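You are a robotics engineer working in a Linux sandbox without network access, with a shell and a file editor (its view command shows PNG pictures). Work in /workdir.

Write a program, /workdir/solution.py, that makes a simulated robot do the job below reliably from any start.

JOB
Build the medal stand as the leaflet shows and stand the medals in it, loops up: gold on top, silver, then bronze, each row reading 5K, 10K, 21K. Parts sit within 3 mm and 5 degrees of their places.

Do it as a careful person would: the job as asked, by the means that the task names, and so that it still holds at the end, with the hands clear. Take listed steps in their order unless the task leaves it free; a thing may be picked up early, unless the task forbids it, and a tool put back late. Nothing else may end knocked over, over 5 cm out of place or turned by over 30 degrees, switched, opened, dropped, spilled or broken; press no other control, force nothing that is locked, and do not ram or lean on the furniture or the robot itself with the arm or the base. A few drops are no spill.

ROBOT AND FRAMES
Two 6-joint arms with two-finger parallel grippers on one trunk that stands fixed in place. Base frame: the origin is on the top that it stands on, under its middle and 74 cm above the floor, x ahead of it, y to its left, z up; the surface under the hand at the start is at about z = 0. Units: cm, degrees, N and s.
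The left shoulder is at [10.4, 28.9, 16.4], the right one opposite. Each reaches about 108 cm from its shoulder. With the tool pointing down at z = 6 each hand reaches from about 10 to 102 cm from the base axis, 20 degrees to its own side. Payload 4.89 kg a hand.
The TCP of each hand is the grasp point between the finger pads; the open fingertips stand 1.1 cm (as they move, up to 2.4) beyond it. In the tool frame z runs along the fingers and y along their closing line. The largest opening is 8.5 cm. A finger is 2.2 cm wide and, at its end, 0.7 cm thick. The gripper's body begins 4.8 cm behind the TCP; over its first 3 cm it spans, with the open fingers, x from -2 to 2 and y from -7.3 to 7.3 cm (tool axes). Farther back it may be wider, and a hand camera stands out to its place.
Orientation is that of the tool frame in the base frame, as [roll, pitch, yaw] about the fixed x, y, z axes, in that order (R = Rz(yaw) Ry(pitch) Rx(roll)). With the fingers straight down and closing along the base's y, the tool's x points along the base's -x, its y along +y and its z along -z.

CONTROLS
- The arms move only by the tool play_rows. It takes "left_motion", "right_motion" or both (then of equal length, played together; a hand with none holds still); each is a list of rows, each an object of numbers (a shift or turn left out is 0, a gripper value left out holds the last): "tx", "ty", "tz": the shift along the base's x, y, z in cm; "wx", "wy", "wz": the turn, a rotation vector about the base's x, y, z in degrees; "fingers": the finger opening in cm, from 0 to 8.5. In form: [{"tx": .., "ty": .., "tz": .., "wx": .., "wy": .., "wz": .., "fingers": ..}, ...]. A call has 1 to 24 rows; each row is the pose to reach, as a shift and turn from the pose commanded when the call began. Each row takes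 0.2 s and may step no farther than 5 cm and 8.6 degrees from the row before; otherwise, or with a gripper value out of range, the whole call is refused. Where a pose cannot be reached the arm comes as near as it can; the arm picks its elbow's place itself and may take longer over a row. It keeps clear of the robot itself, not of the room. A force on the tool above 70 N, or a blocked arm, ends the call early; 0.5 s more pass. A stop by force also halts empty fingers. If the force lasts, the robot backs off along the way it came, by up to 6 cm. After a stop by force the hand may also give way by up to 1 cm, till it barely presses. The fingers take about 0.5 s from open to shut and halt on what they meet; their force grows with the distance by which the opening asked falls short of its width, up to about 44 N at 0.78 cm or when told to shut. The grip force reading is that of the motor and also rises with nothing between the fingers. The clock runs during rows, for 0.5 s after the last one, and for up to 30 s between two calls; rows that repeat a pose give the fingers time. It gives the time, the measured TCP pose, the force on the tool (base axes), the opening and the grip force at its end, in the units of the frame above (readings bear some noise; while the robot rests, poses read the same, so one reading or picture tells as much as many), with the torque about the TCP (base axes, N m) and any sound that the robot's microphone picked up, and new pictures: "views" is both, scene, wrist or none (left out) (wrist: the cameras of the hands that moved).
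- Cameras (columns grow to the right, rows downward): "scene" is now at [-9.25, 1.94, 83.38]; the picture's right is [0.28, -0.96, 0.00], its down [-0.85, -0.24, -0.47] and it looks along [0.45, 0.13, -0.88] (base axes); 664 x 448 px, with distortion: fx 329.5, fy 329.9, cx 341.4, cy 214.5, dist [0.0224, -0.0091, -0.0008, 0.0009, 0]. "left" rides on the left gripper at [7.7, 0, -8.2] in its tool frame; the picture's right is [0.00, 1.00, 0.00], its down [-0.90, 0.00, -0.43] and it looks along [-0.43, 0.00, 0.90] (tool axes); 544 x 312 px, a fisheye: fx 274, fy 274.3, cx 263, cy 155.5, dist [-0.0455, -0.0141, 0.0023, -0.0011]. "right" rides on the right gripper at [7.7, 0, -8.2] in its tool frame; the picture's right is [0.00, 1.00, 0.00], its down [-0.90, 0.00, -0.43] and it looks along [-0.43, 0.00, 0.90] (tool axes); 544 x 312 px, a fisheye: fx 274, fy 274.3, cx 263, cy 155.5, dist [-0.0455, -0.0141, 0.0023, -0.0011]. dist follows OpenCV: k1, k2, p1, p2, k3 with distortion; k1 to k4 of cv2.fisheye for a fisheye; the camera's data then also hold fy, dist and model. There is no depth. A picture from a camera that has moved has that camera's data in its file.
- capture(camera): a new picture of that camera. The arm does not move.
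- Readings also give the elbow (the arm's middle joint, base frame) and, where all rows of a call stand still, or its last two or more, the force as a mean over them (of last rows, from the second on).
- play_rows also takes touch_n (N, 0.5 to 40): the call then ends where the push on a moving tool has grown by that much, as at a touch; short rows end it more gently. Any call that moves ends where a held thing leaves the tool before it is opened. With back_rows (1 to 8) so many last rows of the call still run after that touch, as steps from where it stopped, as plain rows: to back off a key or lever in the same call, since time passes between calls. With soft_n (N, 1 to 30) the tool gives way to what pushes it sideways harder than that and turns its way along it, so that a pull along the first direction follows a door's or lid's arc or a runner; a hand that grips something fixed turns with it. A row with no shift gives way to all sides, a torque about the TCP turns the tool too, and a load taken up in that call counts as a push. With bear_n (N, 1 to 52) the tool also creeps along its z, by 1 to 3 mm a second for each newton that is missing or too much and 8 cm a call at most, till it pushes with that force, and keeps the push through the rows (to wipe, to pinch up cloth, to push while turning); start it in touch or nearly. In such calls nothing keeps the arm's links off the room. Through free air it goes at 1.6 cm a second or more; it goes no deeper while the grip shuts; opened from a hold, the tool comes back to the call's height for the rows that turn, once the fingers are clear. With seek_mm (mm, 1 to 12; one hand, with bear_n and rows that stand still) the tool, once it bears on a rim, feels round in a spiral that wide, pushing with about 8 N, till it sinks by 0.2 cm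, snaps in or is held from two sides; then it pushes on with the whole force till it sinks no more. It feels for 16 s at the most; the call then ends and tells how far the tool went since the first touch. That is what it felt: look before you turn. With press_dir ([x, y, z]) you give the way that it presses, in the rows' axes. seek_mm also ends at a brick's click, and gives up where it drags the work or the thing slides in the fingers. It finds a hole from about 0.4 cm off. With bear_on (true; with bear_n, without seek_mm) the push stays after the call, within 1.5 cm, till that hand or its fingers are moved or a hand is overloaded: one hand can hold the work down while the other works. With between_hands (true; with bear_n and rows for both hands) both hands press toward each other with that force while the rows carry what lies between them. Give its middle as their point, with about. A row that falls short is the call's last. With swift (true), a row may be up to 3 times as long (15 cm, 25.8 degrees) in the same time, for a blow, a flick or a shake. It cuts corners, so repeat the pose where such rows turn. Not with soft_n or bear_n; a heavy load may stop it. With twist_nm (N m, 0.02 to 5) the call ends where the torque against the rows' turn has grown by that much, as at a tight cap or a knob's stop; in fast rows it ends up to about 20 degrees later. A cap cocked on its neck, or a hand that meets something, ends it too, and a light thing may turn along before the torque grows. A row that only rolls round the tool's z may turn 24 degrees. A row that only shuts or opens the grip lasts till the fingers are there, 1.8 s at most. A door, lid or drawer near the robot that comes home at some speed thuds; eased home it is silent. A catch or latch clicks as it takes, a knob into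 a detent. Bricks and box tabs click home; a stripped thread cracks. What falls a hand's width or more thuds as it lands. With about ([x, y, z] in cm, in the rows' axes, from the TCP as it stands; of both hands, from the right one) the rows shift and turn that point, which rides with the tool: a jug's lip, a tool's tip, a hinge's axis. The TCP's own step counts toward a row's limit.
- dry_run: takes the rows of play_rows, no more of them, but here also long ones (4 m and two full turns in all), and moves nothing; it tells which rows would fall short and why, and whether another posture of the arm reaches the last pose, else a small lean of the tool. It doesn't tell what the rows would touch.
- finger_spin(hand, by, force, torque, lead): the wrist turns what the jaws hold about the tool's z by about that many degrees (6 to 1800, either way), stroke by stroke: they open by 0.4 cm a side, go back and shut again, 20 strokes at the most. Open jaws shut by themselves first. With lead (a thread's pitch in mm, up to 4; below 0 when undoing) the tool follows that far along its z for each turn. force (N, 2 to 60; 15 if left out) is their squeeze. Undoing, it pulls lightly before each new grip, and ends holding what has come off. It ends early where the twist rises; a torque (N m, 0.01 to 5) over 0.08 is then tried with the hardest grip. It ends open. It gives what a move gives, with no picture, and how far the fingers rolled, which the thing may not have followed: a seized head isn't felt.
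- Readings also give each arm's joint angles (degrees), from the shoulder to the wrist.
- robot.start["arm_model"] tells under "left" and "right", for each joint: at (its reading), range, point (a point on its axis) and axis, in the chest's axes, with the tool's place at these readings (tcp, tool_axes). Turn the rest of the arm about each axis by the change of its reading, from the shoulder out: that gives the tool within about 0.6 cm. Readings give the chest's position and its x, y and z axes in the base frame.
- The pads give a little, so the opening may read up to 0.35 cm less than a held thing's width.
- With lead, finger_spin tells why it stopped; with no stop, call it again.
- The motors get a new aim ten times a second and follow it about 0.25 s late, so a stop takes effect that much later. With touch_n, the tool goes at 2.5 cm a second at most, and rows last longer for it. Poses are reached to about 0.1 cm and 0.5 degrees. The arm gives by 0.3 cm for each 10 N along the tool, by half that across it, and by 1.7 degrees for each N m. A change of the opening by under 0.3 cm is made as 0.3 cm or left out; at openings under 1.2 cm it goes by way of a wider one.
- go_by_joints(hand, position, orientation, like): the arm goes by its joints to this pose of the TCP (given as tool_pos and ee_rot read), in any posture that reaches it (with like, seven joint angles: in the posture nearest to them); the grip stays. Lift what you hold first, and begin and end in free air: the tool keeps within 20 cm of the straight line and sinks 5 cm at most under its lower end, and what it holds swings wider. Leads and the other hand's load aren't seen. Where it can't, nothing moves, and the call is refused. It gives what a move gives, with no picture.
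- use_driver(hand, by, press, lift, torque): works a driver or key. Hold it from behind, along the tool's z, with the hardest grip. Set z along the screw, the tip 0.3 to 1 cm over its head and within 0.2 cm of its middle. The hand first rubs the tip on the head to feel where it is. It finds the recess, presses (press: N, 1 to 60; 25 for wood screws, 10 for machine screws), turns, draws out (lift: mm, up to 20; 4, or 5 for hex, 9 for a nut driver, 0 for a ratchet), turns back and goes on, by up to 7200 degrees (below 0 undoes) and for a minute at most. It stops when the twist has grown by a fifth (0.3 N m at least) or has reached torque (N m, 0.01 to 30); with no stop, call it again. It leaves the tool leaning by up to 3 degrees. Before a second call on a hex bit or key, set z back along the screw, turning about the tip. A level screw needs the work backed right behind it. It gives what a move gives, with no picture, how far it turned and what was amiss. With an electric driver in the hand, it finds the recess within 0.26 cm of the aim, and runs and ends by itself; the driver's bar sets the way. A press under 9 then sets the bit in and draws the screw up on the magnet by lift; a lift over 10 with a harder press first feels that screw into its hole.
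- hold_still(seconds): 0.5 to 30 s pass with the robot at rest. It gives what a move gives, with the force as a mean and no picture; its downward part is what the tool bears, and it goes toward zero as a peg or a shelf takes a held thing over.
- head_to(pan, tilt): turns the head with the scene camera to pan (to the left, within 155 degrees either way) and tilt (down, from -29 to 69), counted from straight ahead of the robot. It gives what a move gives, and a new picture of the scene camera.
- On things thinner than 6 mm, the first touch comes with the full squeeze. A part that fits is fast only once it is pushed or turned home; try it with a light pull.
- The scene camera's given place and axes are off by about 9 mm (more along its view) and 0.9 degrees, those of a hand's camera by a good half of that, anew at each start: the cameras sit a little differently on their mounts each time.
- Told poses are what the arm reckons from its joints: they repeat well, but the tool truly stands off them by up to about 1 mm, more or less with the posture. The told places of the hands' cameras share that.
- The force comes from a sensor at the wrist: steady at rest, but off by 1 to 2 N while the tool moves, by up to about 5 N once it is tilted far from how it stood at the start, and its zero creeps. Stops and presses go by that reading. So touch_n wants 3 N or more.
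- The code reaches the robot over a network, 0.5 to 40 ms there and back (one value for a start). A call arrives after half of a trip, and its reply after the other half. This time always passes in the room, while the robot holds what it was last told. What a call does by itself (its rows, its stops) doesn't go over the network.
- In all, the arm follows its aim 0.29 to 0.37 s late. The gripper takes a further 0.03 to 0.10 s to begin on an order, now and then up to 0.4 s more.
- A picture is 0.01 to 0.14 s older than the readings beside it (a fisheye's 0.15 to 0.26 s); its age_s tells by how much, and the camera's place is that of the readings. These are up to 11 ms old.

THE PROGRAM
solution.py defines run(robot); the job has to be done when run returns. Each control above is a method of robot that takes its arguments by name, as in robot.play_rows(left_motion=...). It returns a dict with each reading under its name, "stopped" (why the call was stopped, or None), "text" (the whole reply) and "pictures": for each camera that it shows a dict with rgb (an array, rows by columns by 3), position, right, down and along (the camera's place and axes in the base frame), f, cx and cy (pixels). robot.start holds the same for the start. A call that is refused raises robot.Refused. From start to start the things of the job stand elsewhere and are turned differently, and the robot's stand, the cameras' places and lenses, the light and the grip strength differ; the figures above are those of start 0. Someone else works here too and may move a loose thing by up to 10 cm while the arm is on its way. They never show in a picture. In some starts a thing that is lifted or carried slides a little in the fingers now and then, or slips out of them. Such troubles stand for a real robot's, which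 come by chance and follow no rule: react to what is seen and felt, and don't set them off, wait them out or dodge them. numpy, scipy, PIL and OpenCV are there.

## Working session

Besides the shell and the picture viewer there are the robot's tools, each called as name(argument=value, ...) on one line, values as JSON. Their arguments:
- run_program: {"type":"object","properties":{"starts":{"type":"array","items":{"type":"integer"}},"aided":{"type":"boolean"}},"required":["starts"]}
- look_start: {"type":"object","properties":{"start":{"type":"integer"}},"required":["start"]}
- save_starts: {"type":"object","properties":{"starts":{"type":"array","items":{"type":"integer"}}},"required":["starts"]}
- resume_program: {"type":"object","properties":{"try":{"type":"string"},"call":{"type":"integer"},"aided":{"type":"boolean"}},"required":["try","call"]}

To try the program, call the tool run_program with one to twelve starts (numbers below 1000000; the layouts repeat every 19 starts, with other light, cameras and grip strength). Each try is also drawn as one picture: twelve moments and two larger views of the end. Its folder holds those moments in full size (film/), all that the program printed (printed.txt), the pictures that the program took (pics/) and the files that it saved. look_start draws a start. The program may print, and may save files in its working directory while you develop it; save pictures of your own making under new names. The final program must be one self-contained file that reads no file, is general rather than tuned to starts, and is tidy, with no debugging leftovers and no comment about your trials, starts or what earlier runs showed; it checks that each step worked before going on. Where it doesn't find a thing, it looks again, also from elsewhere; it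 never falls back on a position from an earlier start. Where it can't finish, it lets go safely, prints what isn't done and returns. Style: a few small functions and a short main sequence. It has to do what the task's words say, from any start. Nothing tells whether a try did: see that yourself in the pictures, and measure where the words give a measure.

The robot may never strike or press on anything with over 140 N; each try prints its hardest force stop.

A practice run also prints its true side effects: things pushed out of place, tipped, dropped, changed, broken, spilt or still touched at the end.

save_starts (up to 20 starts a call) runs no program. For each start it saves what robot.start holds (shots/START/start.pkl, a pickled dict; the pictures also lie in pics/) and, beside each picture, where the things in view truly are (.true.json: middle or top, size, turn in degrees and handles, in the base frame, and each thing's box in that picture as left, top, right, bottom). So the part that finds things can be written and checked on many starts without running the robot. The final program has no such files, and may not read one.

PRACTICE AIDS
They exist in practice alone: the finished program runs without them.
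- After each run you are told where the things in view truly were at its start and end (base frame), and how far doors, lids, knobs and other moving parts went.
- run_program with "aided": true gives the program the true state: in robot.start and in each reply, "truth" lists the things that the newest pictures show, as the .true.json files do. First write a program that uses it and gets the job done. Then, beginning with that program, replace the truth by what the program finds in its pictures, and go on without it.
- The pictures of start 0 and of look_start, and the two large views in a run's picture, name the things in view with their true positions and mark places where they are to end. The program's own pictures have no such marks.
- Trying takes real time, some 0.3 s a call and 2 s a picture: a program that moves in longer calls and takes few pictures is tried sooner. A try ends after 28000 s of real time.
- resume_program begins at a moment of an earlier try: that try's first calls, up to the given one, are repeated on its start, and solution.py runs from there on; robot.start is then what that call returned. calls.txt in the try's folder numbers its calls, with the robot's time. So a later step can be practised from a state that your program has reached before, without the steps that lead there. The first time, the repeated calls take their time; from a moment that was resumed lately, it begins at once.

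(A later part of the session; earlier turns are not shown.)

View /tmp/chk1.png

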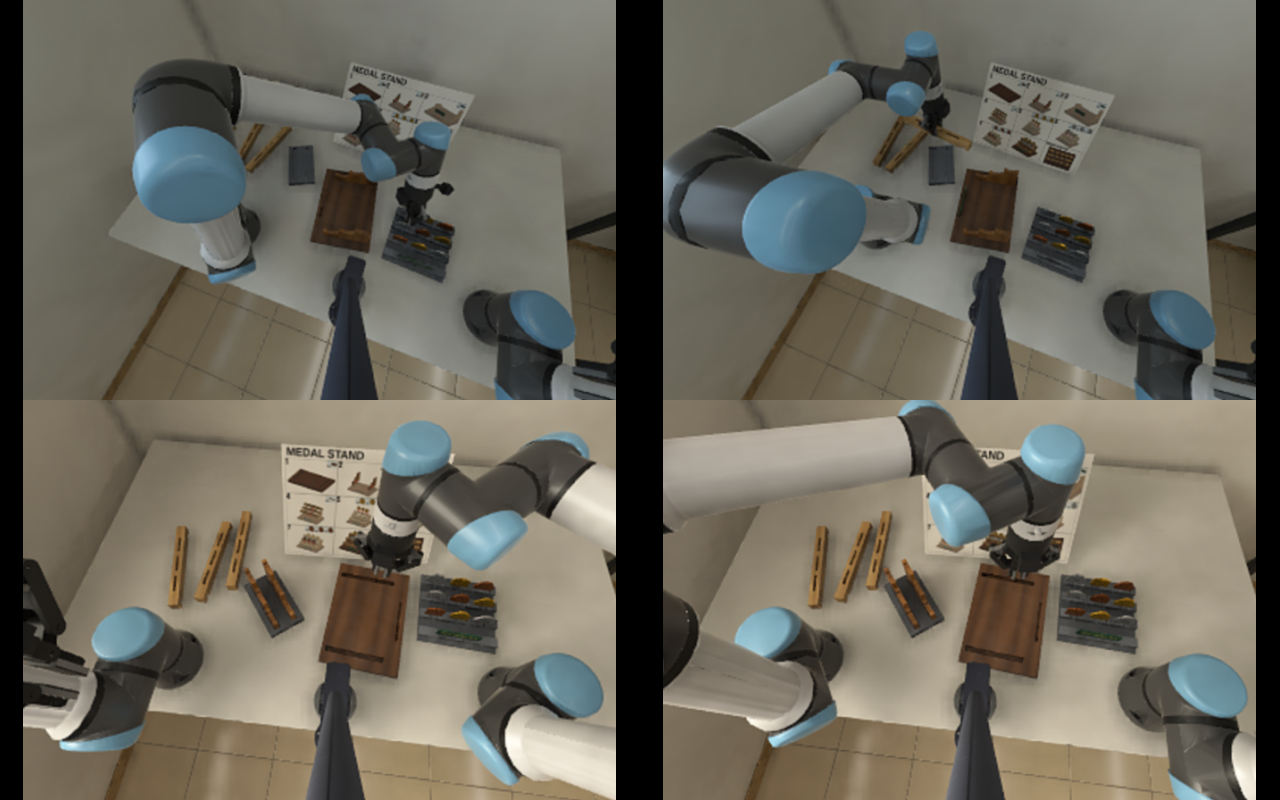

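```bash
cd /workdir; cat src/5_find.py
```

```text
# ---------------------------------------------------------------- finding

TINTS = {'walnut': ((-0.85, 0.26, 0.18), (0.35, 0.07, 0.08)), 'oak': ((-0.45, 0.22, 0.37), (0.3, 0.06, 0.09)),
         'teak': ((-1, 0.35, 0.42), (0.5, 0.08, 0.13)), 'grey': ((-1.1, -0.04, -0.09), (0.45, 0.07, 0.08)),
         'print': ((-0.9, 0.25, 0.3), (0.5, 0.13, 0.2))}


def likeness(shot, points, colour):
    if colour == 'green':
        return map_coordinates(shot.green, shot.project(points).T[::-1], order=1)
    mean, spread = TINTS[colour]
    return np.exp(-(((shot.tints(points) - mean) / spread) ** 2).sum(1) / 2)


def colour_map(shots, colour, z):
    """How well the table's places, at a height, show a colour in the shots."""
    points = flat_grid(z)
    weights = np.array([shot.sees(points) / norm(points - shot.T[:3, 3], axis=1) ** 2 for shot in shots])
    votes = weights * [likeness(shot, points, colour) for shot in shots]
    return np.float32(votes.sum(0) / (weights.sum(0) + 2e-5)).reshape(TABLE.shape[:2])


def candidates(shape, shots, yaws=np.arange(0, 360, 3)):
    """Places on the table where the colours suit a shape, the best first."""
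    maps = {key: colour_map(shots, *key) for key in {(patch[0], patch[5]) for patch in shape.patches}}
    span, scores = np.arange(-42, 43) * GRID, []
    for yaw in yaws:
        u, v = np.moveaxis(np.stack(np.meshgrid(span, span, indexing='ij'), -1) @ flat(0, 0, 0, yaw)[:2, :2], -1, 0)
        kernels = dict.fromkeys(maps, 0)
        for colour, x, y, length, width, z, weight in shape.patches:
            inside = np.clip(np.minimum(length / 2 - abs(u - x), width / 2 - abs(v - y)) / GRID + 0.5, 0, 1)
            kernels[colour, z] += weight * inside / inside.sum()
        scores.append(sum(cv2.filter2D(maps[key], -1, np.float32(kernels[key]), borderType=cv2.BORDER_CONSTANT)
                          for key in maps))
    score, turn = np.max(scores, 0).ravel(), yaws[np.argmax(scores, 0)].ravel()
    while score.max() > 0.03:
        T = flat(*flat_grid(0)[score.argmax()], turn[score.argmax()])
        yield T
        x, y, _ = np.abs(apply(inv(T), flat_grid(0)).T)
        score[(x < shape.length * 0.7) & (y < shape.thickness * 0.7)] = 0


def fit_best(thing, places, shots, things, **options):
    """Fits a thing from each of some places, and leaves it where it matches best."""
    tried, arm = [], shots[0].arm
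    before = arm.mount, arm.skew
    for thing.place in places:
        arm.mount, arm.skew = before
        tried.append((fit(thing, shots, things, **options), thing.place, arm.mount, arm.skew))
    match, thing.place, arm.mount, arm.skew = max(tried, key=lambda result: result[0])
    return match


def turns(T, count):
    return [T @ flat(0, 0, 0, yaw) for yaw in np.arange(count) * 360 / count]


def locate(cell, thing, shots, within=np.inf):
    """Finds a thing that stands on the table, within some distance of where it was; tells how well it matches."""
    count = {RAIL: 1, MEDAL_RACK: 4}.get(thing.shape, 2)
    taken = cell.boxes(thing, *(t for t in cell.things if t.shape is LEAFLET))
    before, best = thing.place, (0, thing.place)
    for T in itertools.islice(candidates(thing.shape, shots), 5):
        if norm((T - before)[:3, 3]) < within and box_gap(moved_balls(T, np.array([(0, 0, 1, 0.5)])), taken) > 0:
            match = fit_best(thing, turns(T, count), shots, cell.things, reach=9)
            best = max(best, (match, thing.place), key=lambda result: result[0])
            if match > 0.65:
                break
    thing.place = best[1]
    print(' locate', thing.name, round(best[0], 2), thing.place[:2, 3].round(1))  #D
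    return best[0]


def centre_camera(arm, shots):
    """Shifts the camera on its mount till the two fingers mirror each other in its pictures."""
    across, reach = np.arange(-150, 151) * 0.02, np.arange(75)
    pads = np.array([(1.1, y, z) for z in fingertips(arm.width) - np.arange(0.5, 3.3, 0.2) for y in across])
    shade = np.median([np.log(shot.colours(apply(shot.tool, pads)).sum(1)) for shot in shots], 0)
    shade = shade.reshape(-1, len(across))
    middle = min(range(90, 211), key=lambda i: np.abs(shade[:, i + reach] - shade[:, i - reach]).mean())
    arm.mount = flat(0, -across[middle]) @ arm.mount


def look_over(cell, arm, base, shift):
    """Pictures of the table by one hand; closer ones of the base tell how its camera sits."""
    cell.things = [Thing('unseen', Shape(oblong(40, 27), 150), flat(60, 0))]
    cell.use(arm)
    shots = [cell.shoot(arm) for x, y in ((30, 55), (30, 25), (52, 10), (30, -5))
             if cell.go(arm, flat(x + shift, shift - arm.inward * y, 48) @ pose(turn=15 * Y) @ DOWN, 1.2)]
    place = next(candidates(BASE, shots), None) if shots else None
    if place is None:
        return []
    cell.things = [base]
    joints = arm.joints(flat(*place[:2, 3], 26) @ DOWN)
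    shots += [cell.shoot(arm) for spin in (120, 0, -120) if cell.go(arm, arm.body(np.r_[joints[:5], spin])[0])]
    centre_camera(arm, shots)
    match = fit_best(base, turns(place, 2), shots, cell.things, reach=20, mount_leeway=MOUNT)
    print('base', len(shots), round(arm.skew, 2), round(match, 2))  #D
    return shots if match > 0.6 else []


def survey(cell, kit):
    """Finds the things on the table, looking again from elsewhere as long as one is missing."""
    for shift, least_match in ((0, 0.6), (4, 0.55), (-4, 0.5)):
        by_hand = [look_over(cell, arm, kit.base, shift) for arm in cell.arms[::-1]]
        shots = sum(by_hand, [])
        if all(by_hand):
            cell.walls[1] = max(69, kit.base.T[1, 3] + 70)
            cell.things = [kit.base] + [Thing('leaflet', LEAFLET, T) for T in
                                        itertools.islice(candidates(LEAFLET, shots, np.arange(-60, 61, 3)), 1)]
            for thing in [kit.side_rack, kit.medal_rack] + kit.rails:
                cell.things += [t for t in kit.all if t.rests_on(thing)]
                if locate(cell, thing, shots) < least_match:
                    break
            else:
                return
    raise Trouble('not all things were found')


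def find_moved(cell, thing):
    """Finds afresh a thing on the table that may have been moved; tells whether it was."""
    place, spot = thing.place, thing.middle
    for first in (0, 90, 45):
        shots = cell.views(spot, 14, 42, (first, first + 180))
        if shots and locate(cell, thing, shots, 22) > 0.5:
            return norm(thing.middle - spot) > 0.4
        thing.place = place
    raise Astray(f'the {thing.name} was not found again')


SEATED = (0.03, 0.1, 0.03, 0.3, 0.1, 0.5)


def look_at(cell, shot, thing):
    """Measures afresh a thing that should be in view, and what it rests on; tells whether that is still there."""
    root, before = thing.root, thing.root.place
    root.place = flat(*root.T[:2, 3], 0, yaw_of(root.T))
    match = fit(root, [shot], cell.things)
    print('  look', root.name, round(match, 2), (root.place - before)[:3, 3].round(2))  #D
    if match < 0.42 or norm((root.place - before)[:3, 3]) > 1:
        root.place = before
        return False
    if thing is not root and thing.shape is RAIL:
        fit(thing, [shot], cell.things, SEATED, 3)
    return True


# ---------------------------------------------------------------- reading medals

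METALS = {'gold': (0.25, 1.3), 'silver': (-0.03, -0.04), 'bronze': (0.54, 0.68)}
GLYPHS = {'0': [(0, 76), (-26, 55), (-26, -55), (2, -76), (28, -55), (28, 55), (0, 76)],
          '1': [(-26, 52), (2, 71), (0, -75)],
          '2': [(-37, 37), (0, 76), (33, 41), (-33, -73), (33, -69)],
          '5': [(34, 74), (-22, 74), (-25, 12), (11, 31), (29, 0), (23, -55), (0, -72), (-32, -38)],
          'K': [(0, 72), (0, -70), (0, -21), (54, 74), (24, 15), (55, -78)]}
DISC = np.float32(norm(np.mgrid[-22:23, -22:23], axis=0) < 21.5)
FACE_DOTS, TEXT_DOTS = np.argwhere(DISC[::2, ::2]).T * 2, np.mgrid[11:30, 7:38].reshape(2, -1)


def lettering(text, places):
    """A picture, a millimetre to the pixel, of glyphs at these places within a ring."""
    page = cv2.circle(np.zeros((450, 450), np.float32), (225, 225), 189, 1, 8)
    for glyph, x in zip(text, places):
        cv2.polylines(page, [np.int32(GLYPHS[glyph]) * (1, -1) + (225 + x, 225)], False, 1, 22)
    return cv2.GaussianBlur(cv2.resize(page, (45, 45), interpolation=cv2.INTER_AREA), (0, 0), 0.9)


PRINTS = {MEDALS[race]: lettering(race, places)
          for race, places in zip(MEDALS, ((-49, 24), (-89, -17, 57), (-78, 8, 60)))}
TITLE_STROKES = [[(23, 31), (23, 18), (28, 29), (34, 18), (34, 31)], [(40, 18), (43, 25), (47, 18), (43, 25), (43, 31)],
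                 [(57, 31), (57, 18), (63, 20), (60, 25), (65, 31)], [(68, 31), (72, 18), (77, 31)],
                 [(88, 19), (83, 19), (81, 25), (83, 30), (88, 30)], [(100, 18), (95, 18), (95, 31), (100, 31)],
                 [(110, 19), (106, 19), (106, 23), (111, 26), (111, 30), (106, 31)]]
TITLE = cv2.GaussianBlur(
    cv2.polylines(np.pad(np.ones((35, 111)), 12), list(map(np.int32, TITLE_STROKES)), False, 0, 2), (0, 0), 1.2)
PLATE_DOTS, TITLE_DOTS = np.argwhere(TITLE >= 0)[::13].T, np.mgrid[16:34:2, 19:116].reshape(2, -1)[:, ::2]


def hub(shape):
    """The middle of a shape, leaving out a medal's loop."""
    return (shape.height - 0.7 * (shape in PRINTS)) / 2 * Z


def face_points(shape, poses, shot, dots):
    """For a thin part at each of some poses: where dots of its print lie on the near face, and whether that shows."""
    eye = inv(poses) @ shot.T[:, 3]
    side, (up, left) = np.sign(eye[:, 1:2]), (np.c_[list(PRINTS.get(shape, TITLE).shape)] // 2 - dots) / 10
    own = np.stack(np.broadcast_arrays(side * left, 0.2 * side, up), -1) + hub(shape)
    return apply_each(poses, own), np.abs(eye[:, 1]) > 0.25 * norm(eye[:, :3], axis=1)


def print_match(shape, poses, shot, dots=FACE_DOTS):
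    """How well a shot shows the print of a medal, or of the title plate, at each of some poses, up to 1."""
    points, shows = face_points(shape, poses, shot, dots)
    pixels = np.float32(shot.project(points.reshape(-1, 3))).reshape(len(poses), -1, 2)
    seen = cv2.remap(shot.green if shape is PLATE else shot.ink, pixels, None, cv2.INTER_LINEAR)
    page = PRINTS.get(shape, TITLE)[tuple(dots)]
    return shows * (seen * (page - page.mean())).mean(1) / np.sqrt(page.var() * (seen.var(1) + 0.0004))


def metal_gaps(shape, T, shots):
    """How far the colour of a medal's face is from that of each metal."""
    tints = [shot.tints(face_points(shape, T[None], shot, TEXT_DOTS)[0][0]) for shot in shots]
    return norm((np.median(np.vstack(tints), 0)[1:] - list(METALS.values())) * (1, 0.4), axis=1)


def jiggled(poses, pivot, spread):
    """The poses, each shifted and turned about a pivot at random, in its own axes."""
    steps, moves = RANDOM.normal(size=(len(poses), 6)) * spread, np.tile(np.eye(4), (len(poses), 1, 1))
    moves[:, :3, :3] = Rotation.from_rotvec(steps[:, 3:], degrees=True).as_matrix()
    moves[:, :3, 3] = steps[:, :3] + pivot - moves[:, :3, :3] @ pivot
    return poses @ moves


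def climb(score, poses, pivot, spread, rounds=14):
    """The best score, and its pose, that ever smaller random steps from the best of some poses lead to."""
    for turn in range(rounds):
        poses = poses[np.argsort(-score(poses))[:20]]
        poses = np.r_[poses, jiggled(np.resize(poses, (240, 4, 4)), pivot, np.multiply(spread, 0.85 ** turn))]
    scores = score(poses)
    return scores.max(), poses[scores.argmax()]


def read_medals(cell, kit):
    """Tells each medal's metal by its colour and its race by its print."""
    rack, kinds = kit.medal_rack, list(itertools.product(METALS, MEDALS))
    for turn, least_match in ((0, 0.55), (15, 0.5), (-15, 0.45), (0, 0.4)):
        shots = cell.views(apply(rack.T, (2.5, 0, 3)), 19, 19, yaw_of(rack.T) + turn + np.array([180, 0]))
        if not shots or fit_best(rack, turns(rack.T, 2), shots, cell.things) < 0.4:
            find_moved(cell, rack)
            continue
        near = np.array([flat(x, 0, z) for x in np.linspace(-0.3, 0.3, 9) for z in np.linspace(-0.3, 0.3, 9)])
        races = np.array([[max(print_match(shape, t.T @ near, shot, TEXT_DOTS).max() for shot in shots)
                           for shape in PRINTS] for t in kit.medals])
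        metals = np.array([metal_gaps(t.shape, t.T, shots) for t in kit.medals])
        chosen = linear_sum_assignment(np.repeat(metals, 3, 1) - np.tile(races, 3))[1]
        print('medals', len(shots), chosen, races[range(9), chosen % 3].round(2), (races.argmax(1) == chosen % 3).all())  #D
        if races[range(9), chosen % 3].min() > least_match:
            for thing, kind in zip(kit.medals, chosen):
                thing.name, thing.shape = '%s %s medal' % kinds[kind], MEDALS[kinds[kind][1]]
            return
    raise Trouble('the medals could not be told apart')
```

```bash
cd /workdir; cat src/3_sight.py
```

```text
# ---------------------------------------------------------------- seeing

GRID = 0.6
TABLE = np.stack(np.meshgrid(np.arange(-8, 80, GRID), np.arange(-75, 90, GRID), indexing='ij'), -1)


def flat_grid(z):
    return np.c_[TABLE.reshape(-1, 2), np.full(TABLE[..., 0].size, z)]


def behind_boxes(points, eye, boxes):
    """Which points are hidden from the eye by any of the boxes."""
    hidden = np.zeros(len(points), bool)
    for T, half in boxes:
        start, ray = (points - T[:3, 3]) @ T[:3, :3], (eye - points) @ T[:3, :3] + 1e-9
        a, b = (-half - start) / ray, (half - start) / ray
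        enter, leave = np.minimum(a, b).max(1), np.maximum(a, b).min(1)
        hidden |= (leave > np.maximum(enter, 0)) & (enter < 1)
    return hidden


def behind_balls(points, eye, balls):
    ray, offset = points - eye, balls[:, :3] - eye
    far = norm(ray, axis=1, keepdims=True)
    along = np.clip(ray / far @ offset.T, 0, far)
    return ((offset ** 2).sum(1) - along ** 2 < balls[:, 3] ** 2).any(1)


class Shot:
    """A picture of a hand camera, and what of the robot may stand in its way."""

    def __init__(self, picture, arm, other_arm):
        self.lens, self.arm, self.tool, self.width = picture, arm, arm.T, arm.width
        self.image = cv2.GaussianBlur(picture['rgb'].astype(np.float32), (0, 0), 0.6)
        told = pose(picture['position'])
        told[:3, :3] = Rotation.from_matrix(np.array([picture[k] for k in ('right', 'down', 'along')]).T).as_matrix()
        self.on_tool, self.wrist_axis = inv(arm.T) @ told, flat(0, 0, 0, arm.joints(arm.T)[5])[:3, 0]
        self.hands = arm.finger_boxes() + other_arm.finger_boxes()
        self.robot = np.r_[arm.body(arm.joints(arm.T))[1], other_arm.balls(), MAST_BALLS]

    @property
    def T(self):
        return self.tool @ pose(turn=self.arm.skew * self.wrist_axis) @ self.arm.mount @ self.on_tool

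    def bent(self, angle):
        return angle * np.polyval([*self.lens['dist'][3::-1], 1], angle ** 2)

    def project(self, points):
        local = apply(inv(self.T), points)
        radius = norm(local[:, :2], axis=1) + 1e-9
        bent = self.bent(np.minimum(np.arctan2(radius, local[:, 2]), 1.3)) / radius
        return local[:, :2] * bent[:, None] * (self.lens['f'], self.lens['fy']) + (self.lens['cx'], self.lens['cy'])

    def sees(self, points, boxes=()):
        """Which points lie in the picture with neither the robot nor a box in front."""
        pixel, eye = self.project(points), self.T[:3, 3]
        seen = ((pixel > 6) & (pixel < np.array(self.image.shape[1::-1]) - 7)).all(1)
        seen &= norm(pixel - (self.lens['cx'], self.lens['cy']), axis=1) < 0.9 * self.lens['f']
        seen[seen] = ~behind_balls(points[seen], eye, self.robot)
        seen[seen] = ~behind_boxes(points[seen], eye, self.hands + list(boxes))
        return seen

    def colours(self, points):
        pixel = self.project(points).T[::-1]
        return np.transpose([map_coordinates(self.image[..., i], pixel, order=1, mode='nearest') for i in range(3)]) + 1

    def white(self):
        table = flat_grid(0)[::17]
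        table = self.colours(table[self.sees(table) & (norm(table[:, :2] - (35, 0), axis=1) < 65)])
        return np.median(table[table.sum(1) >= np.median(table.sum(1))], 0) if len(table) else 150

    def tints(self, points):
        """Brightness, red over green and green over blue at these points, as logarithms and against the table's."""
        r, g, b = np.log(self.colours(points) / self.white).T
        return np.c_[(r + g + b) / 3, r - g, g - b]

    def ink(self):
        """A picture of the thin dark lines alone."""
        brush = cv2.getStructuringElement(cv2.MORPH_ELLIPSE, (9, 9))
        return np.minimum(cv2.morphologyEx(np.log(self.image.sum(2) + 30), cv2.MORPH_BLACKHAT, brush), 0.6)

    def green(self):
        """A picture of what is green alone."""
        r, g, b = np.moveaxis(np.log(self.image / self.white + 0.03), 2, 0)
        return np.float32(np.clip(np.minimum(g - r + 0.06, 2.5 * (g - b)) / 0.35, 0, 1))

    def toward(self, pixel):
        """The camera's pose, turned to look along the ray of a pixel."""
        offset = np.subtract(pixel, (self.lens['cx'], self.lens['cy'])) / self.lens['f']
        angles = np.linspace(0, 1.3, 50)
        angle = np.interp(norm(offset), self.bent(angles), angles)
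        return self.T @ pose(turn=np.cross(Z, [*offset, 0]) * np.degrees(angle) / (norm(offset) + 1e-9))

    def edges_of(self, thing, things):
        """Which edge points of a thing should show clearly."""
        edges = placed_edges(thing, slice(None))
        ray = self.T[:3, 3] - edges[:, :3]
        far = norm(ray, axis=1)
        steep = norm(np.cross(ray, edges[:, 3:6]), axis=1) / far
        scale = self.lens['f'] / (far ** 2 * steep + 1e-6)
        narrow, wide = np.sort([(ray * edges[:, i:i + 3]).sum(1) * scale for i in (6, 9)], 0)
        clear = (wide > 2.5) & ((narrow < 0.6) | (narrow > 2.5)) & (steep > 0.4) & (edges[:, 2] > 0.15)
        boxes = [box for other in things if other is not thing for box in other.boxes(0.15)]
        if len(thing.shape.boxes) > 1:
            boxes += thing.boxes(-0.02)
        clear[clear] = self.sees(edges[clear, :3], boxes)
        return clear

    def find_edges(self, edges, reach):
        """For each edge point: how many pixels off the picture's edge lies, its contrast, and pixels per cm."""
        points = edges[:, :3]
        pixel = self.project(points)
        slopes = np.stack([self.project(points + 0.01 * axis) - pixel for axis in (X, Y, Z)], 2) / 0.01
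        along = np.einsum('nij,nj->ni', slopes, edges[:, 3:6])
        along /= norm(along, axis=1, keepdims=True)
        across = along[:, ::-1] * (1, -1)
        slope = np.einsum('ni,nij->nj', across, slopes)
        offsets = np.arange(-reach - 1, reach + 1.1, 0.25)
        grid = pixel[:, None] + offsets[:, None] * across[:, None]
        profile = sum(cv2.remap(self.image, np.float32(grid + s * along[:, None]), None, cv2.INTER_CUBIC,
                                borderMode=cv2.BORDER_REPLICATE) for s in (-1, 0, 1)) / 3
        change = (profile[:, 4:] - profile[:, :-4]) / (profile.mean((1, 2), keepdims=True) + 20)
        contrast, offsets = norm(change, axis=2), offsets[3:-3]
        left, middle, right = contrast[:, :-2], contrast[:, 1:-1], contrast[:, 2:]
        brighter_inside = change.sum(2)[:, 1:-1] * ((slope * edges[:, 9:12]).sum(1) * edges[:, 12])[:, None] > 0
        score = np.where((middle >= left) & (middle > right) & ~brighter_inside,
                         middle * np.exp(-(offsets / reach) ** 2), 0)
        best = np.arange(len(points)), score.argmax(1)
        fine = 0.125 * (left - right)[best] / np.minimum((left - 2 * middle + right)[best], -1e-6)
        return offsets[best[1]] + np.clip(fine, -0.2, 0.2), middle[best] * (score[best] > 0), slope


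def twist_slopes(T, points, slope):
    """How far the points move across their edges, in pixels, per cm and per degree that the frame T moves."""
    return np.c_[slope @ T[:3, :3], np.radians(np.cross(points - T[:3, 3], slope) @ T[:3, :3])]


ON_TABLE = (3, 3, 0.04, 0.08, 0.08, 8)
FIXED, MOUNT = (1e-4,) * 7, (0.6, 0.003, 0.6, 0.6, 0.6, 0.6, 0.15)
FAINT = 0.04


def placed_edges(thing, chosen):
    T, own = thing.T, thing.shape.edges[chosen]
    return np.c_[apply(T, own[:, :3]), (own[:, 3:12].reshape(-1, 3) @ T[:3, :3].T).reshape(-1, 9), own[:, 12]]


def fit(thing, shots, things, leeway=ON_TABLE, reach=6, mount_leeway=FIXED):
    """Moves a thing, with what rests on it, till its edges lie on those in the shots.

    The leeways say how far it, and the camera's mount and skew, may be off in their own axes. Returns the share of
    edge points that match, along the thing or across it, whichever is less.
    """
    group, arm = [t for t in things if t.rests_on(thing)], shots[0].arm
    stiffness, total = 1 / np.r_[leeway, mount_leeway] ** 2, np.zeros(13)
    for turn, window in enumerate([reach, reach] + [r for r in (10, 7, 5, 3) if r < reach] + [2, 2]):
        if turn % 2 == 0 and window > 2 or turn == 0:
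            chosen = [[shot.edges_of(t, things) for t in group] for shot in shots]
        found = []
        for shot, picks in zip(shots, chosen):
            edges = np.vstack([placed_edges(t, pick) for t, pick in zip(group, picks)])
            if len(edges):
                offset, contrast, slope = shot.find_edges(edges, window)
                camera = -twist_slopes(shot.tool, edges[:, :3], slope)
                found.append(np.c_[twist_slopes(thing.T, edges[:, :3], slope), camera, camera[:, 3:] @ shot.wrist_axis,
                                   offset, contrast, np.abs(edges[:, 3:6] @ thing.T[:3, 0])])
        if not found:
            return 0.0
        found = np.vstack(found)
        slopes, (offset, contrast, lengthwise), step = found[:, :13], found[:, 13:].T, np.zeros(13)
        trust = (contrast > FAINT) * np.minimum(contrast / 0.2, 1)
        for _ in range(6):
            weighted = slopes.T * trust / (1 + ((offset - slopes @ step) / (window / 4)) ** 2)
            step = np.linalg.solve(weighted @ slopes + np.diag(stiffness), weighted @ offset - stiffness * total)
        total += step
        thing.place = thing.place @ pose(step[:3], step[3:6])
        arm.mount, arm.skew = pose(step[6:9], step[9:12]) @ arm.mount, arm.skew + step[12]
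    match = (contrast > FAINT) & (np.abs(offset - slopes @ step) < 1)
    return min(match[part].sum() / (part.sum() + 2) for part in (lengthwise > 0.7, lengthwise <= 0.7))
```

```bash
cd /workdir; cat src/8_job.py; cat dev/final.sh; cat dev/t72.py; cat dev/off.py
```

```text
# ---------------------------------------------------------------- checking

def shows_seated(cell, shot, part):
    """Whether a shot shows a part sitting where it was put."""
    place, base_place = part.place, part.root.place
    fit(part.root, [shot], [t for t in cell.things if t is not part], (0.3, 0.3, 0.2, 0.5, 0.5, 1), 4)
    seated = part.T
    if part.shape in PRINTS:
        match, T = climb(lambda poses: print_match(part.shape, poses, shot, TEXT_DOTS),
                         seated[None], hub(part.shape), (0.1, 0, 0.1, 0, 4, 0), 10)
        good = match > 0.45 and norm(apply(T - seated, hub(part.shape))) < 0.4 and norm(turn_of(inv(seated) @ T)) < 4
    else:
        match, T = fit(part, [shot], cell.things, (0.3, 0.03, 0.5, 1, 6, 0.5), 4), part.T
        good = match > 0.45 and apply(T - seated, part.shape.corners)[:, 2].max() < 0.3
    print('  check', part.name, bool(good), round(match, 2), apply(inv(seated) @ T - np.eye(4), hub(part.shape)).round(2), turn_of(inv(seated) @ T).round(1))  #D
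    part.place, part.root.place = place, base_place
    return good


def check(cell, base, parts):
    """Looks whether parts sit well in the stand; those that are seen not to count as fallen."""
    looks = 0
    for bearing in (50, -50, 90, 0) if parts[0].shape is SIDE else (0, 22, -22, 0):
        middles = np.array([part.middle for part in parts])
        reach = 14 + np.ptp(middles, axis=0).max() / 2
        for shot in cell.views(middles.mean(0), reach, reach + 3, [yaw_of(base.T) - 90 + bearing]):
            if look_at(cell, shot, base) or not find_moved(cell, base):
                parts, looks = [part for part in parts if not shows_seated(cell, shot, part)], looks + 1
        if not parts or looks == 3:
            break
    for part in parts if looks else ():
        part.lose()


def check_all(cell, kit):
    """Checks all that is in the stand; sides that carry rails are vouched for by those."""
    parts = [t for t in kit.all if t.root is kit.base and t is not kit.base]
    parts = [t for t in parts if t.shape is not SIDE or not any(rail in parts for rail in kit.rails)]
    if parts:
        check(cell, kit.base, parts)


# ---------------------------------------------------------------- the job

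def leaflet_steps(kit):
    """The parts and their seats in the leaflet's order: sides, title plate, rails, then gold, silver and bronze."""
    base, medals = kit.base, {t.name: t for t in kit.medals}
    slots = sorted((Seat(base, flat(x, 1.5, 1, 90), 1, (0,)) for x in (-11, 11)), key=lambda seat: -seat.at(0)[0, 3])
    return (list(zip(sorted(kit.sides, key=lambda side: -side.T[1, 3]), slots))
            + [(kit.plate, Seat(base, flat(0, -8.5, 1), 1))]
            + [(rail, Seat(base, flat(0, y, z), 1.4))
               for rail, y, z in zip(kit.rails, (-3.5, 1.5, 6.5), (3.7, 6.7, 9.7))]
            + [(medals[f'{metal} {race} medal'], Seat(rail, flat(x, 0, 1.3), 1.5))
               for metal, rail in zip(METALS, kit.rails[::-1]) for race, x in zip(MEDALS, COLUMNS)])


def undone(steps):
    return [(part, seat) for part, seat in steps if part.holder is not seat.holder]


def can_bring_later(cell, steps, part, T, seat):
    """Whether one hand could bring a part from a pose on the table to its seat once these steps are done."""
    before = [(t, t.place, t.holder) for t in [part] + [earlier for earlier, _ in steps]]
    for earlier, its_seat in steps:
        earlier.put(its_seat.at(0), its_seat.holder)
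    part.put(T, None)
    possible = any(direct_ways(cell, part, seat))
    for t, place, holder in before:
        t.place, t.holder = place, holder
    return possible


def set_aside(cell, steps, rail):
    """Moves a rail to a place on the table from where it can be brought to its seat; tells whether it found one."""
    i = [part for part, _ in steps].index(rail)
    spots = (spot for spot in free_spots(cell, rail)
             if any(direct_ways(cell, rail, spot)) and can_bring_later(cell, steps[:i], rail, spot.at(0), steps[i][1]))
    return any(bring(cell, rail, spot) for spot in itertools.islice(spots, 3))


def lies_under(part, rail):
    x, y, z = apply(inv(rail.T), outline_balls(part.shape, part.T)[:, :3]).T
    return ((abs(x) < 13) & (abs(y) < 1.1) & (z < 0)).any()


def is_at(part, seat):
    return any(norm(apply(part.T - seat.at(yaw), part.shape.corners), axis=1).max() < 0.3 for yaw in seat.yaws)


def search(cell, kit, part, seat):
    """Looks for a fallen part: where it was lost, in the stand and the rack, then all over the table."""
    last = part.T
    expected = [last, seat.at(0)] + ([part.home.at(0)] if part.home else [])
    spots = [part.middle, kit.base.middle, kit.medal_rack.middle]
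    spots += [np.array([34, cell.walls[1] - y, 0]) for y in (54, 86, 22, 118)]
    if any(find_near(cell, part, spot * (1, 1, 0) + 4 * Z, expected) for spot in spots):
        return True
    part.place = last
    return False


def retrieve(cell, kit, steps, part, seat):
    """Finds a fallen part and brings it to its seat, or out of the way till its turn.

    Failing that, it draws the part into the open or takes a rail off. Tells whether it could do any of these.
    """
    rails = [rail for rail in kit.rails if rail.holder is kit.base]
    if search(cell, kit, part, seat):
        if is_at(part, seat):
            part.place, part.holder, part.fallen = seat.place, seat.holder, False
            return True
        is_due = all(earlier.shape in PRINTS and part.shape in PRINTS
                     for earlier, _ in undone(steps[:steps.index((part, seat))]))
        goals = [seat] * is_due + ([part.home] if part.home else free_spots(cell, part)[:12:4])
        if not any(lies_under(part, rail) for rail in rails) and any(bring(cell, part, goal) for goal in goals):
            check_step(cell, kit, steps, part)
            return True
        if drag(cell, part):
            return True
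    rails = [rail for rail in rails if norm((part.middle - kit.base.middle)[:2]) < 22]
    return any(set_aside(cell, steps, rail)
               for rail in sorted(rails, key=lambda rail: abs(apply(inv(rail.T), part.middle)[1])))


def check_step(cell, kit, steps, part):
    if part.root is kit.base:
        check(cell, kit.base, [part])
    if not undone(steps):
        check_all(cell, kit)


def clear_the_way(cell, steps):
    """Sets aside a rail that the sides would cut off from the arms, if there is one."""
    return any(set_aside(cell, steps, rail) for i, (rail, seat) in enumerate(steps)
               if rail.shape is RAIL and not can_bring_later(cell, steps[:i], rail, rail.T, seat))


def next_move(cell, kit, steps):
    """Sees to a fallen part, or else does the next step. A medal that cannot be got at waits for the others."""
    part, seat = min(undone(steps), key=lambda step: (step[0].waits, not step[0].fallen))
    if part.fallen:
        if not retrieve(cell, kit, steps, part, seat):
            if part.waits or part.shape not in PRINTS:
                raise Trouble(f'no hand can take the {part.name} to its place')
            part.waits = True
    elif len(undone(steps)) < len(steps) or not clear_the_way(cell, steps):
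        if not bring(cell, part, seat):
            part.lose()
        check_step(cell, kit, steps, part)


def build(cell, kit, steps):
    """Goes through the steps; after a mishap it frees the hands and looks the stand over first."""
    mishap = False
    for _ in range(3 * len(steps)):
        try:
            if mishap:
                for arm in cell.arms:
                    free_hand(cell, arm)
                check_all(cell, kit)
            if not undone(steps):
                return
            next_move(cell, kit, steps)
            mishap = False
        except (Astray, Slipped, cell.robot.Refused):
            print('MISHAP', __import__('sys').exc_info()[1])  #D
            mishap = True
    raise Trouble('too many things went wrong')


def run(robot):
    cell, kit, steps = Cell(robot), Kit(), None
    try:
        for arm in cell.arms:
            arm.draw_in()
        survey(cell, kit)
        read_medals(cell, kit)
        steps = leaflet_steps(kit)
        build(cell, kit, steps)
    except (Trouble, robot.Refused) as trouble:
        missing = ', '.join(part.name for part, _ in undone(steps)) if steps else 'all parts'
        print(f'Stopped: {trouble}. Not in place: {missing}.')
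    for step, arm in itertools.product((free_hand, Cell.park), cell.arms):
        with contextlib.suppress(Trouble, robot.Refused):
            step(cell, arm)
#!/bin/bash
cd /workdir; cat src/[1-8]*.py | grep -v '#D$' > ${1:-solution.py}; python3 -c "import ast;ast.parse(open('${1:-solution.py}').read())"
exec(open('/workdir/dev/off.py').read())
R={(r[0],r[1]):r for r in pickle.load(open('/tmp/cal0.pkl','rb'))+pickle.load(open('/tmp/cal1.pkl','rb'))}
out=[]
for run in sorted(glob.glob('/workdir/runs/028_*')+glob.glob('/workdir/runs/021_*')):
  L,cell,shots=load(run); st=int(run.split('start')[1])
  for name in ('right','left'):
    S=[s for s in shots if s.arm.name==name][:7]; arm=S[0].arm; arm.width=S[0].width
    base=Thing('base',BASE,UNSEEN); cell.things=[base]
    place=next(candidates(BASE,S[:4])); centre_camera(arm,S)
    m=fit_best(base,turns(place,2),S,cell.things,reach=20,mount_leeway=MOUNT); r=R[st,name]
    out.append((m,arm.skew,turn_of(arm.mount)[2]-r[2],r[3][0][1]-r[2]))
    if abs(arm.skew)>0.15 or m<0.95 or abs(out[-1][2])>0.3: print(st,name,np.round(out[-1],2))
print(np.mean(out,0),np.std(out,0))
import glob,pickle,sys,time,os
sys.path.insert(0,'/workdir/dev')
for f in sorted(glob.glob('/workdir/src/[1-8]*.py')): exec(compile(open(f).read(),f,'exec'))
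from view import montage
np.set_printoptions(precision=3,suppress=True,linewidth=170)
class Fake:
    Refused=Exception
    def __init__(s,start): s.start=start
    def dry_run(s,**k): return dict(text='every row is in reach')
def load(run):
    from logs import read_log
    L=read_log(run)
    cell=Cell(Fake(L['start'])); shots=[]
    for s in L['shots']:
        for a in cell.arms: a.T,a.width=s['arms'][a.name]
        arm=[a for a in cell.arms if a.name==s['arm']][0]
        sh=Shot(s['pic'],arm,cell.other(arm)); sh.log=s; shots.append(sh)
    return L,cell,shots
def truth_T(t):
    n=t['name']; x,y,_=t['centre']; z=t['foot_top_z'][0]
    return flat(x,y,z,t['yaw']+(90 if 'side' in n and 'sided' not in n else 0))
def shape_of(n):
    for k,v in (('base',BASE),('stepped',SIDE),('rail',RAIL),('title',PLATE),('round',MEDALS['5K']),('six',MEDALS['10K']),('square',MEDALS['21K'])):
        if k in n: return v
def overlay(shot,things,scale=2,only=None):
    im=cv2.resize((255*(shot.lens['rgb']/255.)**0.7).astype(np.uint8),None,fx=scale,fy=scale,interpolation=cv2.INTER_CUBIC)
    for t in only or things:
        e=placed_edges(t,shot.edges_of(t,things))
        if len(e):
            for p in shot.project(e[:,:3]): cv2.circle(im,tuple(np.round((p+0.5)*scale-0.5).astype(int)),1,(0,255,0),-1)
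    return im
def err(T,U):
    D=inv(U)@T; return np.r_[D[:3,3],turn_of(D)]
def shp(n):
    for k,v in (('base',BASE),('side rack',SIDE_RACK),('medal rack',MEDAL_RACK),('side',SIDE),('rail',RAIL),('title',PLATE),('leaflet',LEAFLET),*MEDALS.items()):
        if k in n: return v
_src=open('/workdir/dev/e5.py').read(); exec(_src[_src.index('def truth_things'):_src.index('def run')])
SURVEYS=sorted(glob.glob('/workdir/runs/008_*'))+['/workdir/runs/006_start1','/workdir/runs/006_start3']
def scene_of(shot):
    "things of a logged shot, with holders"
    raw=shot.log['things']; things=[Thing(n,shp(n) or LEAFLET,T.copy()) for n,T,h in raw]
    arms={'left':None,'right':None}
    for t,(n,T,h) in zip(things,raw):
        if h in arms: t.held=True
        elif h:
            c=[u for u in things if u.name==h]
            t.put(T,min(c,key=lambda u:norm((inv(u.T)@T)[1:3,3]-(0,1.3))))
    shot.arm.mount=shot.log['mount'].copy(); shot.arm.skew=shot.log.get('skew',0)
    return things
def terr(t,truth):
    c=apply(t.T,(0,0,t.shape.height/2)); u=min(truth,key=lambda u:norm(np.array(u['centre'])-c)); return (c-u['centre'])@t.T[:3,:3]
def kit_of(cell,shot):
    "a kit with the logged state of a shot"
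    kit=Kit(); raw=shot.log['things']; used=set()
    order=[kit.base,None,kit.side_rack,*kit.sides,kit.medal_rack,kit.plate,*kit.medals,*kit.rails]
    names=[r[0] for r in raw]; things=[]
    pools={'base':[kit.base],'side rack':[kit.side_rack],'side':list(kit.sides),'medal rack':[kit.medal_rack],'title plate':[kit.plate],'rail':list(kit.rails)}
    med=list(kit.medals)
    for n,T,h in raw:
        if n=='leaflet': t=Thing('leaflet',LEAFLET,T)
        elif n=='medal': t=med.pop(0)
        elif 'K medal' in n: t=med.pop(0); t.name,t.shape=n,MEDALS[n.split()[1]]
        else: t=pools[n].pop(0)
        t.place,t.holder=T.copy(),None; things.append(t)
    for t,(n,T,h) in zip(things,raw):
        if h in('left','right'): t.put(T,[a for a in cell.arms if a.name==h][0])
        elif h:
            c=[u for u in things if u.name==h]
            t.put(T,min(c,key=lambda u:norm((inv(u.T)@T)[1:3,3]-(0,1.3))))
    cell.things=things; cell.walls[1]=max(69,kit.base.T[1,3]+70)
    return kit
def at_shot(run,n):
    L,cell,shots=load(run); shot=[s for s in shots if s.log['n']<=n][-1]
    for a in cell.arms: a.T,a.width=shot.log['arms'][a.name]
    for a in cell.arms: a.parked=a.balls() if a is not shot.arm else a.body(PARKED+(a.inward*90,0,0,0,0,0))[1]
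    cell.active=shot.arm; shot.arm.mount=shot.log['mount'].copy(); shot.arm.skew=shot.log.get('skew',0)
    return L,cell,kit_of(cell,shot),shot
def why(self, arm, joints, load=NOTHING, partner=None, part=None, low=False):
    joints=np.reshape(joints,(-1,6))
    bad=~((joints>=JOINT_LOW)&(joints<=JOINT_HIGH))
    if bad.any(): return 'lim%s'%np.flatnonzero(bad.any(0))
    partner=self.other(arm).parked if partner is None else partner; out=[]
    for i,q in enumerate(joints):
        T,near,fore,hand=arm.body(q); ld=moved_balls(T,load); links=np.r_[near[4:],fore]; b=np.vstack([links,hand]+([] if low else [ld])); boxes=self.boxes(part,arm)
        for k,v in dict(reach=(q[2]-17)/10,selfhand=ball_gap(hand,near)-1+.7*low,selfload=ball_gap(ld,near)-1+.7*low,partner=ball_gap(np.r_[b,ld],partner)-1,mast=ball_gap(np.r_[b,ld],MAST_BALLS)-1,box=box_gap(b,boxes)+1,linkbox=box_gap(links,boxes),wall=(self.walls-b[:,:2]-b[:,3:]).min()).items(): out.append((v,k,i))
    v,k,i=min(out); return '%s%.1f@%d/%d'%(k,v,i,len(joints))
def trace():
    _c=Cell.clearance
    def c(self,*a,**k):
        print(('L:' if k.get('low') else '')+why(self,*a,**k),end=' '); return _c(self,*a,**k)
    Cell.clearance=c; return _c
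```

```bash
cd /workdir; cat runs/031_start1054/pics/010_right.json; echo; cat runs/031_start1054/pics/000_right.json; echo; ls shots | tr '\n' ' '; cat dev/wrap.py dev/m1.py dev/logs.py
```

```text
{"position": [24.79, -54.97, 57.84], "right": [0.0, 1.0, 0.0019], "down": [0.9838, -0.0004, 0.1794], "along": [0.1794, 0.0019, -0.9838], "f": 274.0, "cx": 263.0, "cy": 155.5, "fy": 274.3, "dist": [-0.0455, -0.0141, 0.0023, -0.0011], "model": "fisheye", "age_s": 0.209}
{"position": [48.37, -51.43, 39.4], "right": [-0.0004, 1.0, 0.0002], "down": [0.9031, 0.0003, 0.4294], "along": [0.4294, 0.0004, -0.9031], "f": 274.0, "cx": 263.0, "cy": 155.5, "fy": 274.3, "dist": [-0.0455, -0.0141, 0.0023, -0.0011], "model": "fisheye", "age_s": 0.206}
0 1 10 1008 11 12 13 14 15 16 17 18 2 2000 2001 2002 2003 2004 2005 2006 2007 2008 2009 2010 2011 2012 2013 2014 2015 2016 2017 2018 2019 2020 2021 2022 2023 2024 2025 2026 2027 2028 2029 2030 2031 2032 2033 2034 2035 2036 2037 2038 2039 2040 2041 2042 2043 2044 2045 2046 2047 2048 2049 2050 2051 2052 2053 2054 2055 2056 2057 2058 2059 2060 2061 2062 2063 2064 2065 2066 2067 2068 2069 2070 2071 2072 2074 2075 2076 2077 2078 2079 3 4 5 6 7 8 9 

import pickle, traceback, time, builtins
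_dbg = open('dbg.txt', 'w')
np.set_printoptions(suppress=True, linewidth=200)
def print(*a, **k):
    builtins.print(DEV['spy'].n if 'spy' in DEV else '', *a, file=_dbg, flush=True)
DEV = dict(shots=[], events=[], truth=None)
class Spy:
    def __init__(s, robot):
        s.r, s.start, s.Refused, s.n = robot, robot.start, robot.Refused, 0
        DEV['truth'] = robot.start.get('truth'); DEV['spy'] = s; s.last = robot.start
    def __getattr__(s, name):
        def call(**kw):
            out = getattr(s.r, name)(**kw); s.n += 1
            if name != 'dry_run':
                if 'clock' in out: s.last = out
                if out.get('truth') is not None and out.get('pictures'): DEV['truth'] = out['truth']
                DEV['events'].append((s.n, name, {k: (v[-1], len(v)) if 'motion' in k else v for k, v in kw.items()}, out['text']))
            return out
        return call
_shoot = Cell.shoot
def shoot(self, arm):
    shot = _shoot(self, arm)
    import sys
    DEV['shots'].append(dict(n=DEV['spy'].n, by=sys._getframe(1).f_code.co_name, pic=shot.lens, arm=arm.name, mount=arm.mount.copy(), skew=arm.skew, truth=DEV['truth'],
                             arms={a.name: (a.T.copy(), a.width) for a in self.arms},
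                             tag=DEV.get('tag'), things=[(t.name, t.T.copy(), getattr(t.holder, 'name', None)) for t in self.things]))
    return shot
Cell.shoot = shoot
def dump():
    DEV['start'] = {k: v for k, v in DEV['spy'].start.items() if k != 'pictures'}
    pics = [cv2.imencode('.png', s['pic']['rgb'])[1] for s in DEV['shots']]
    for i in range(0, len(pics), 80): pickle.dump(pics[i:i + 80], open('rgb%02d.pkl' % (i // 80), 'wb'))
    for s in DEV['shots']: s['pic'] = dict(s['pic'], rgb=None)
    pickle.dump({k: v for k, v in DEV.items() if k != 'spy'}, open('log.pkl', 'wb'))

def truth_of(part):
    key = {'5K': 'round', '10K': 'six sided', '21K': 'square'}
    w = part.name.split()
    name = f'{key[w[1]]} {w[0]} medal' if 'K' in part.name else part.name
    return [t for t in DEV['truth'] or [] if name in t['name'] and ('sided' in t['name']) == ('sided' in name)]

_run = run
def run(robot):
    try:
        _run(Spy(robot))
    except Exception:
        print(traceback.format_exc())
    finally:
        dump()
import pickle,glob,cv2
def read_log(run):
    L=pickle.load(open(run+'/log.pkl','rb'))
    pics=sum((pickle.load(open(f,'rb')) for f in sorted(glob.glob(run+'/rgb*.pkl'))),[])
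    for s,p in zip(L['shots'],pics): s['pic']['rgb']=cv2.imdecode(p,-1)
    return L
```

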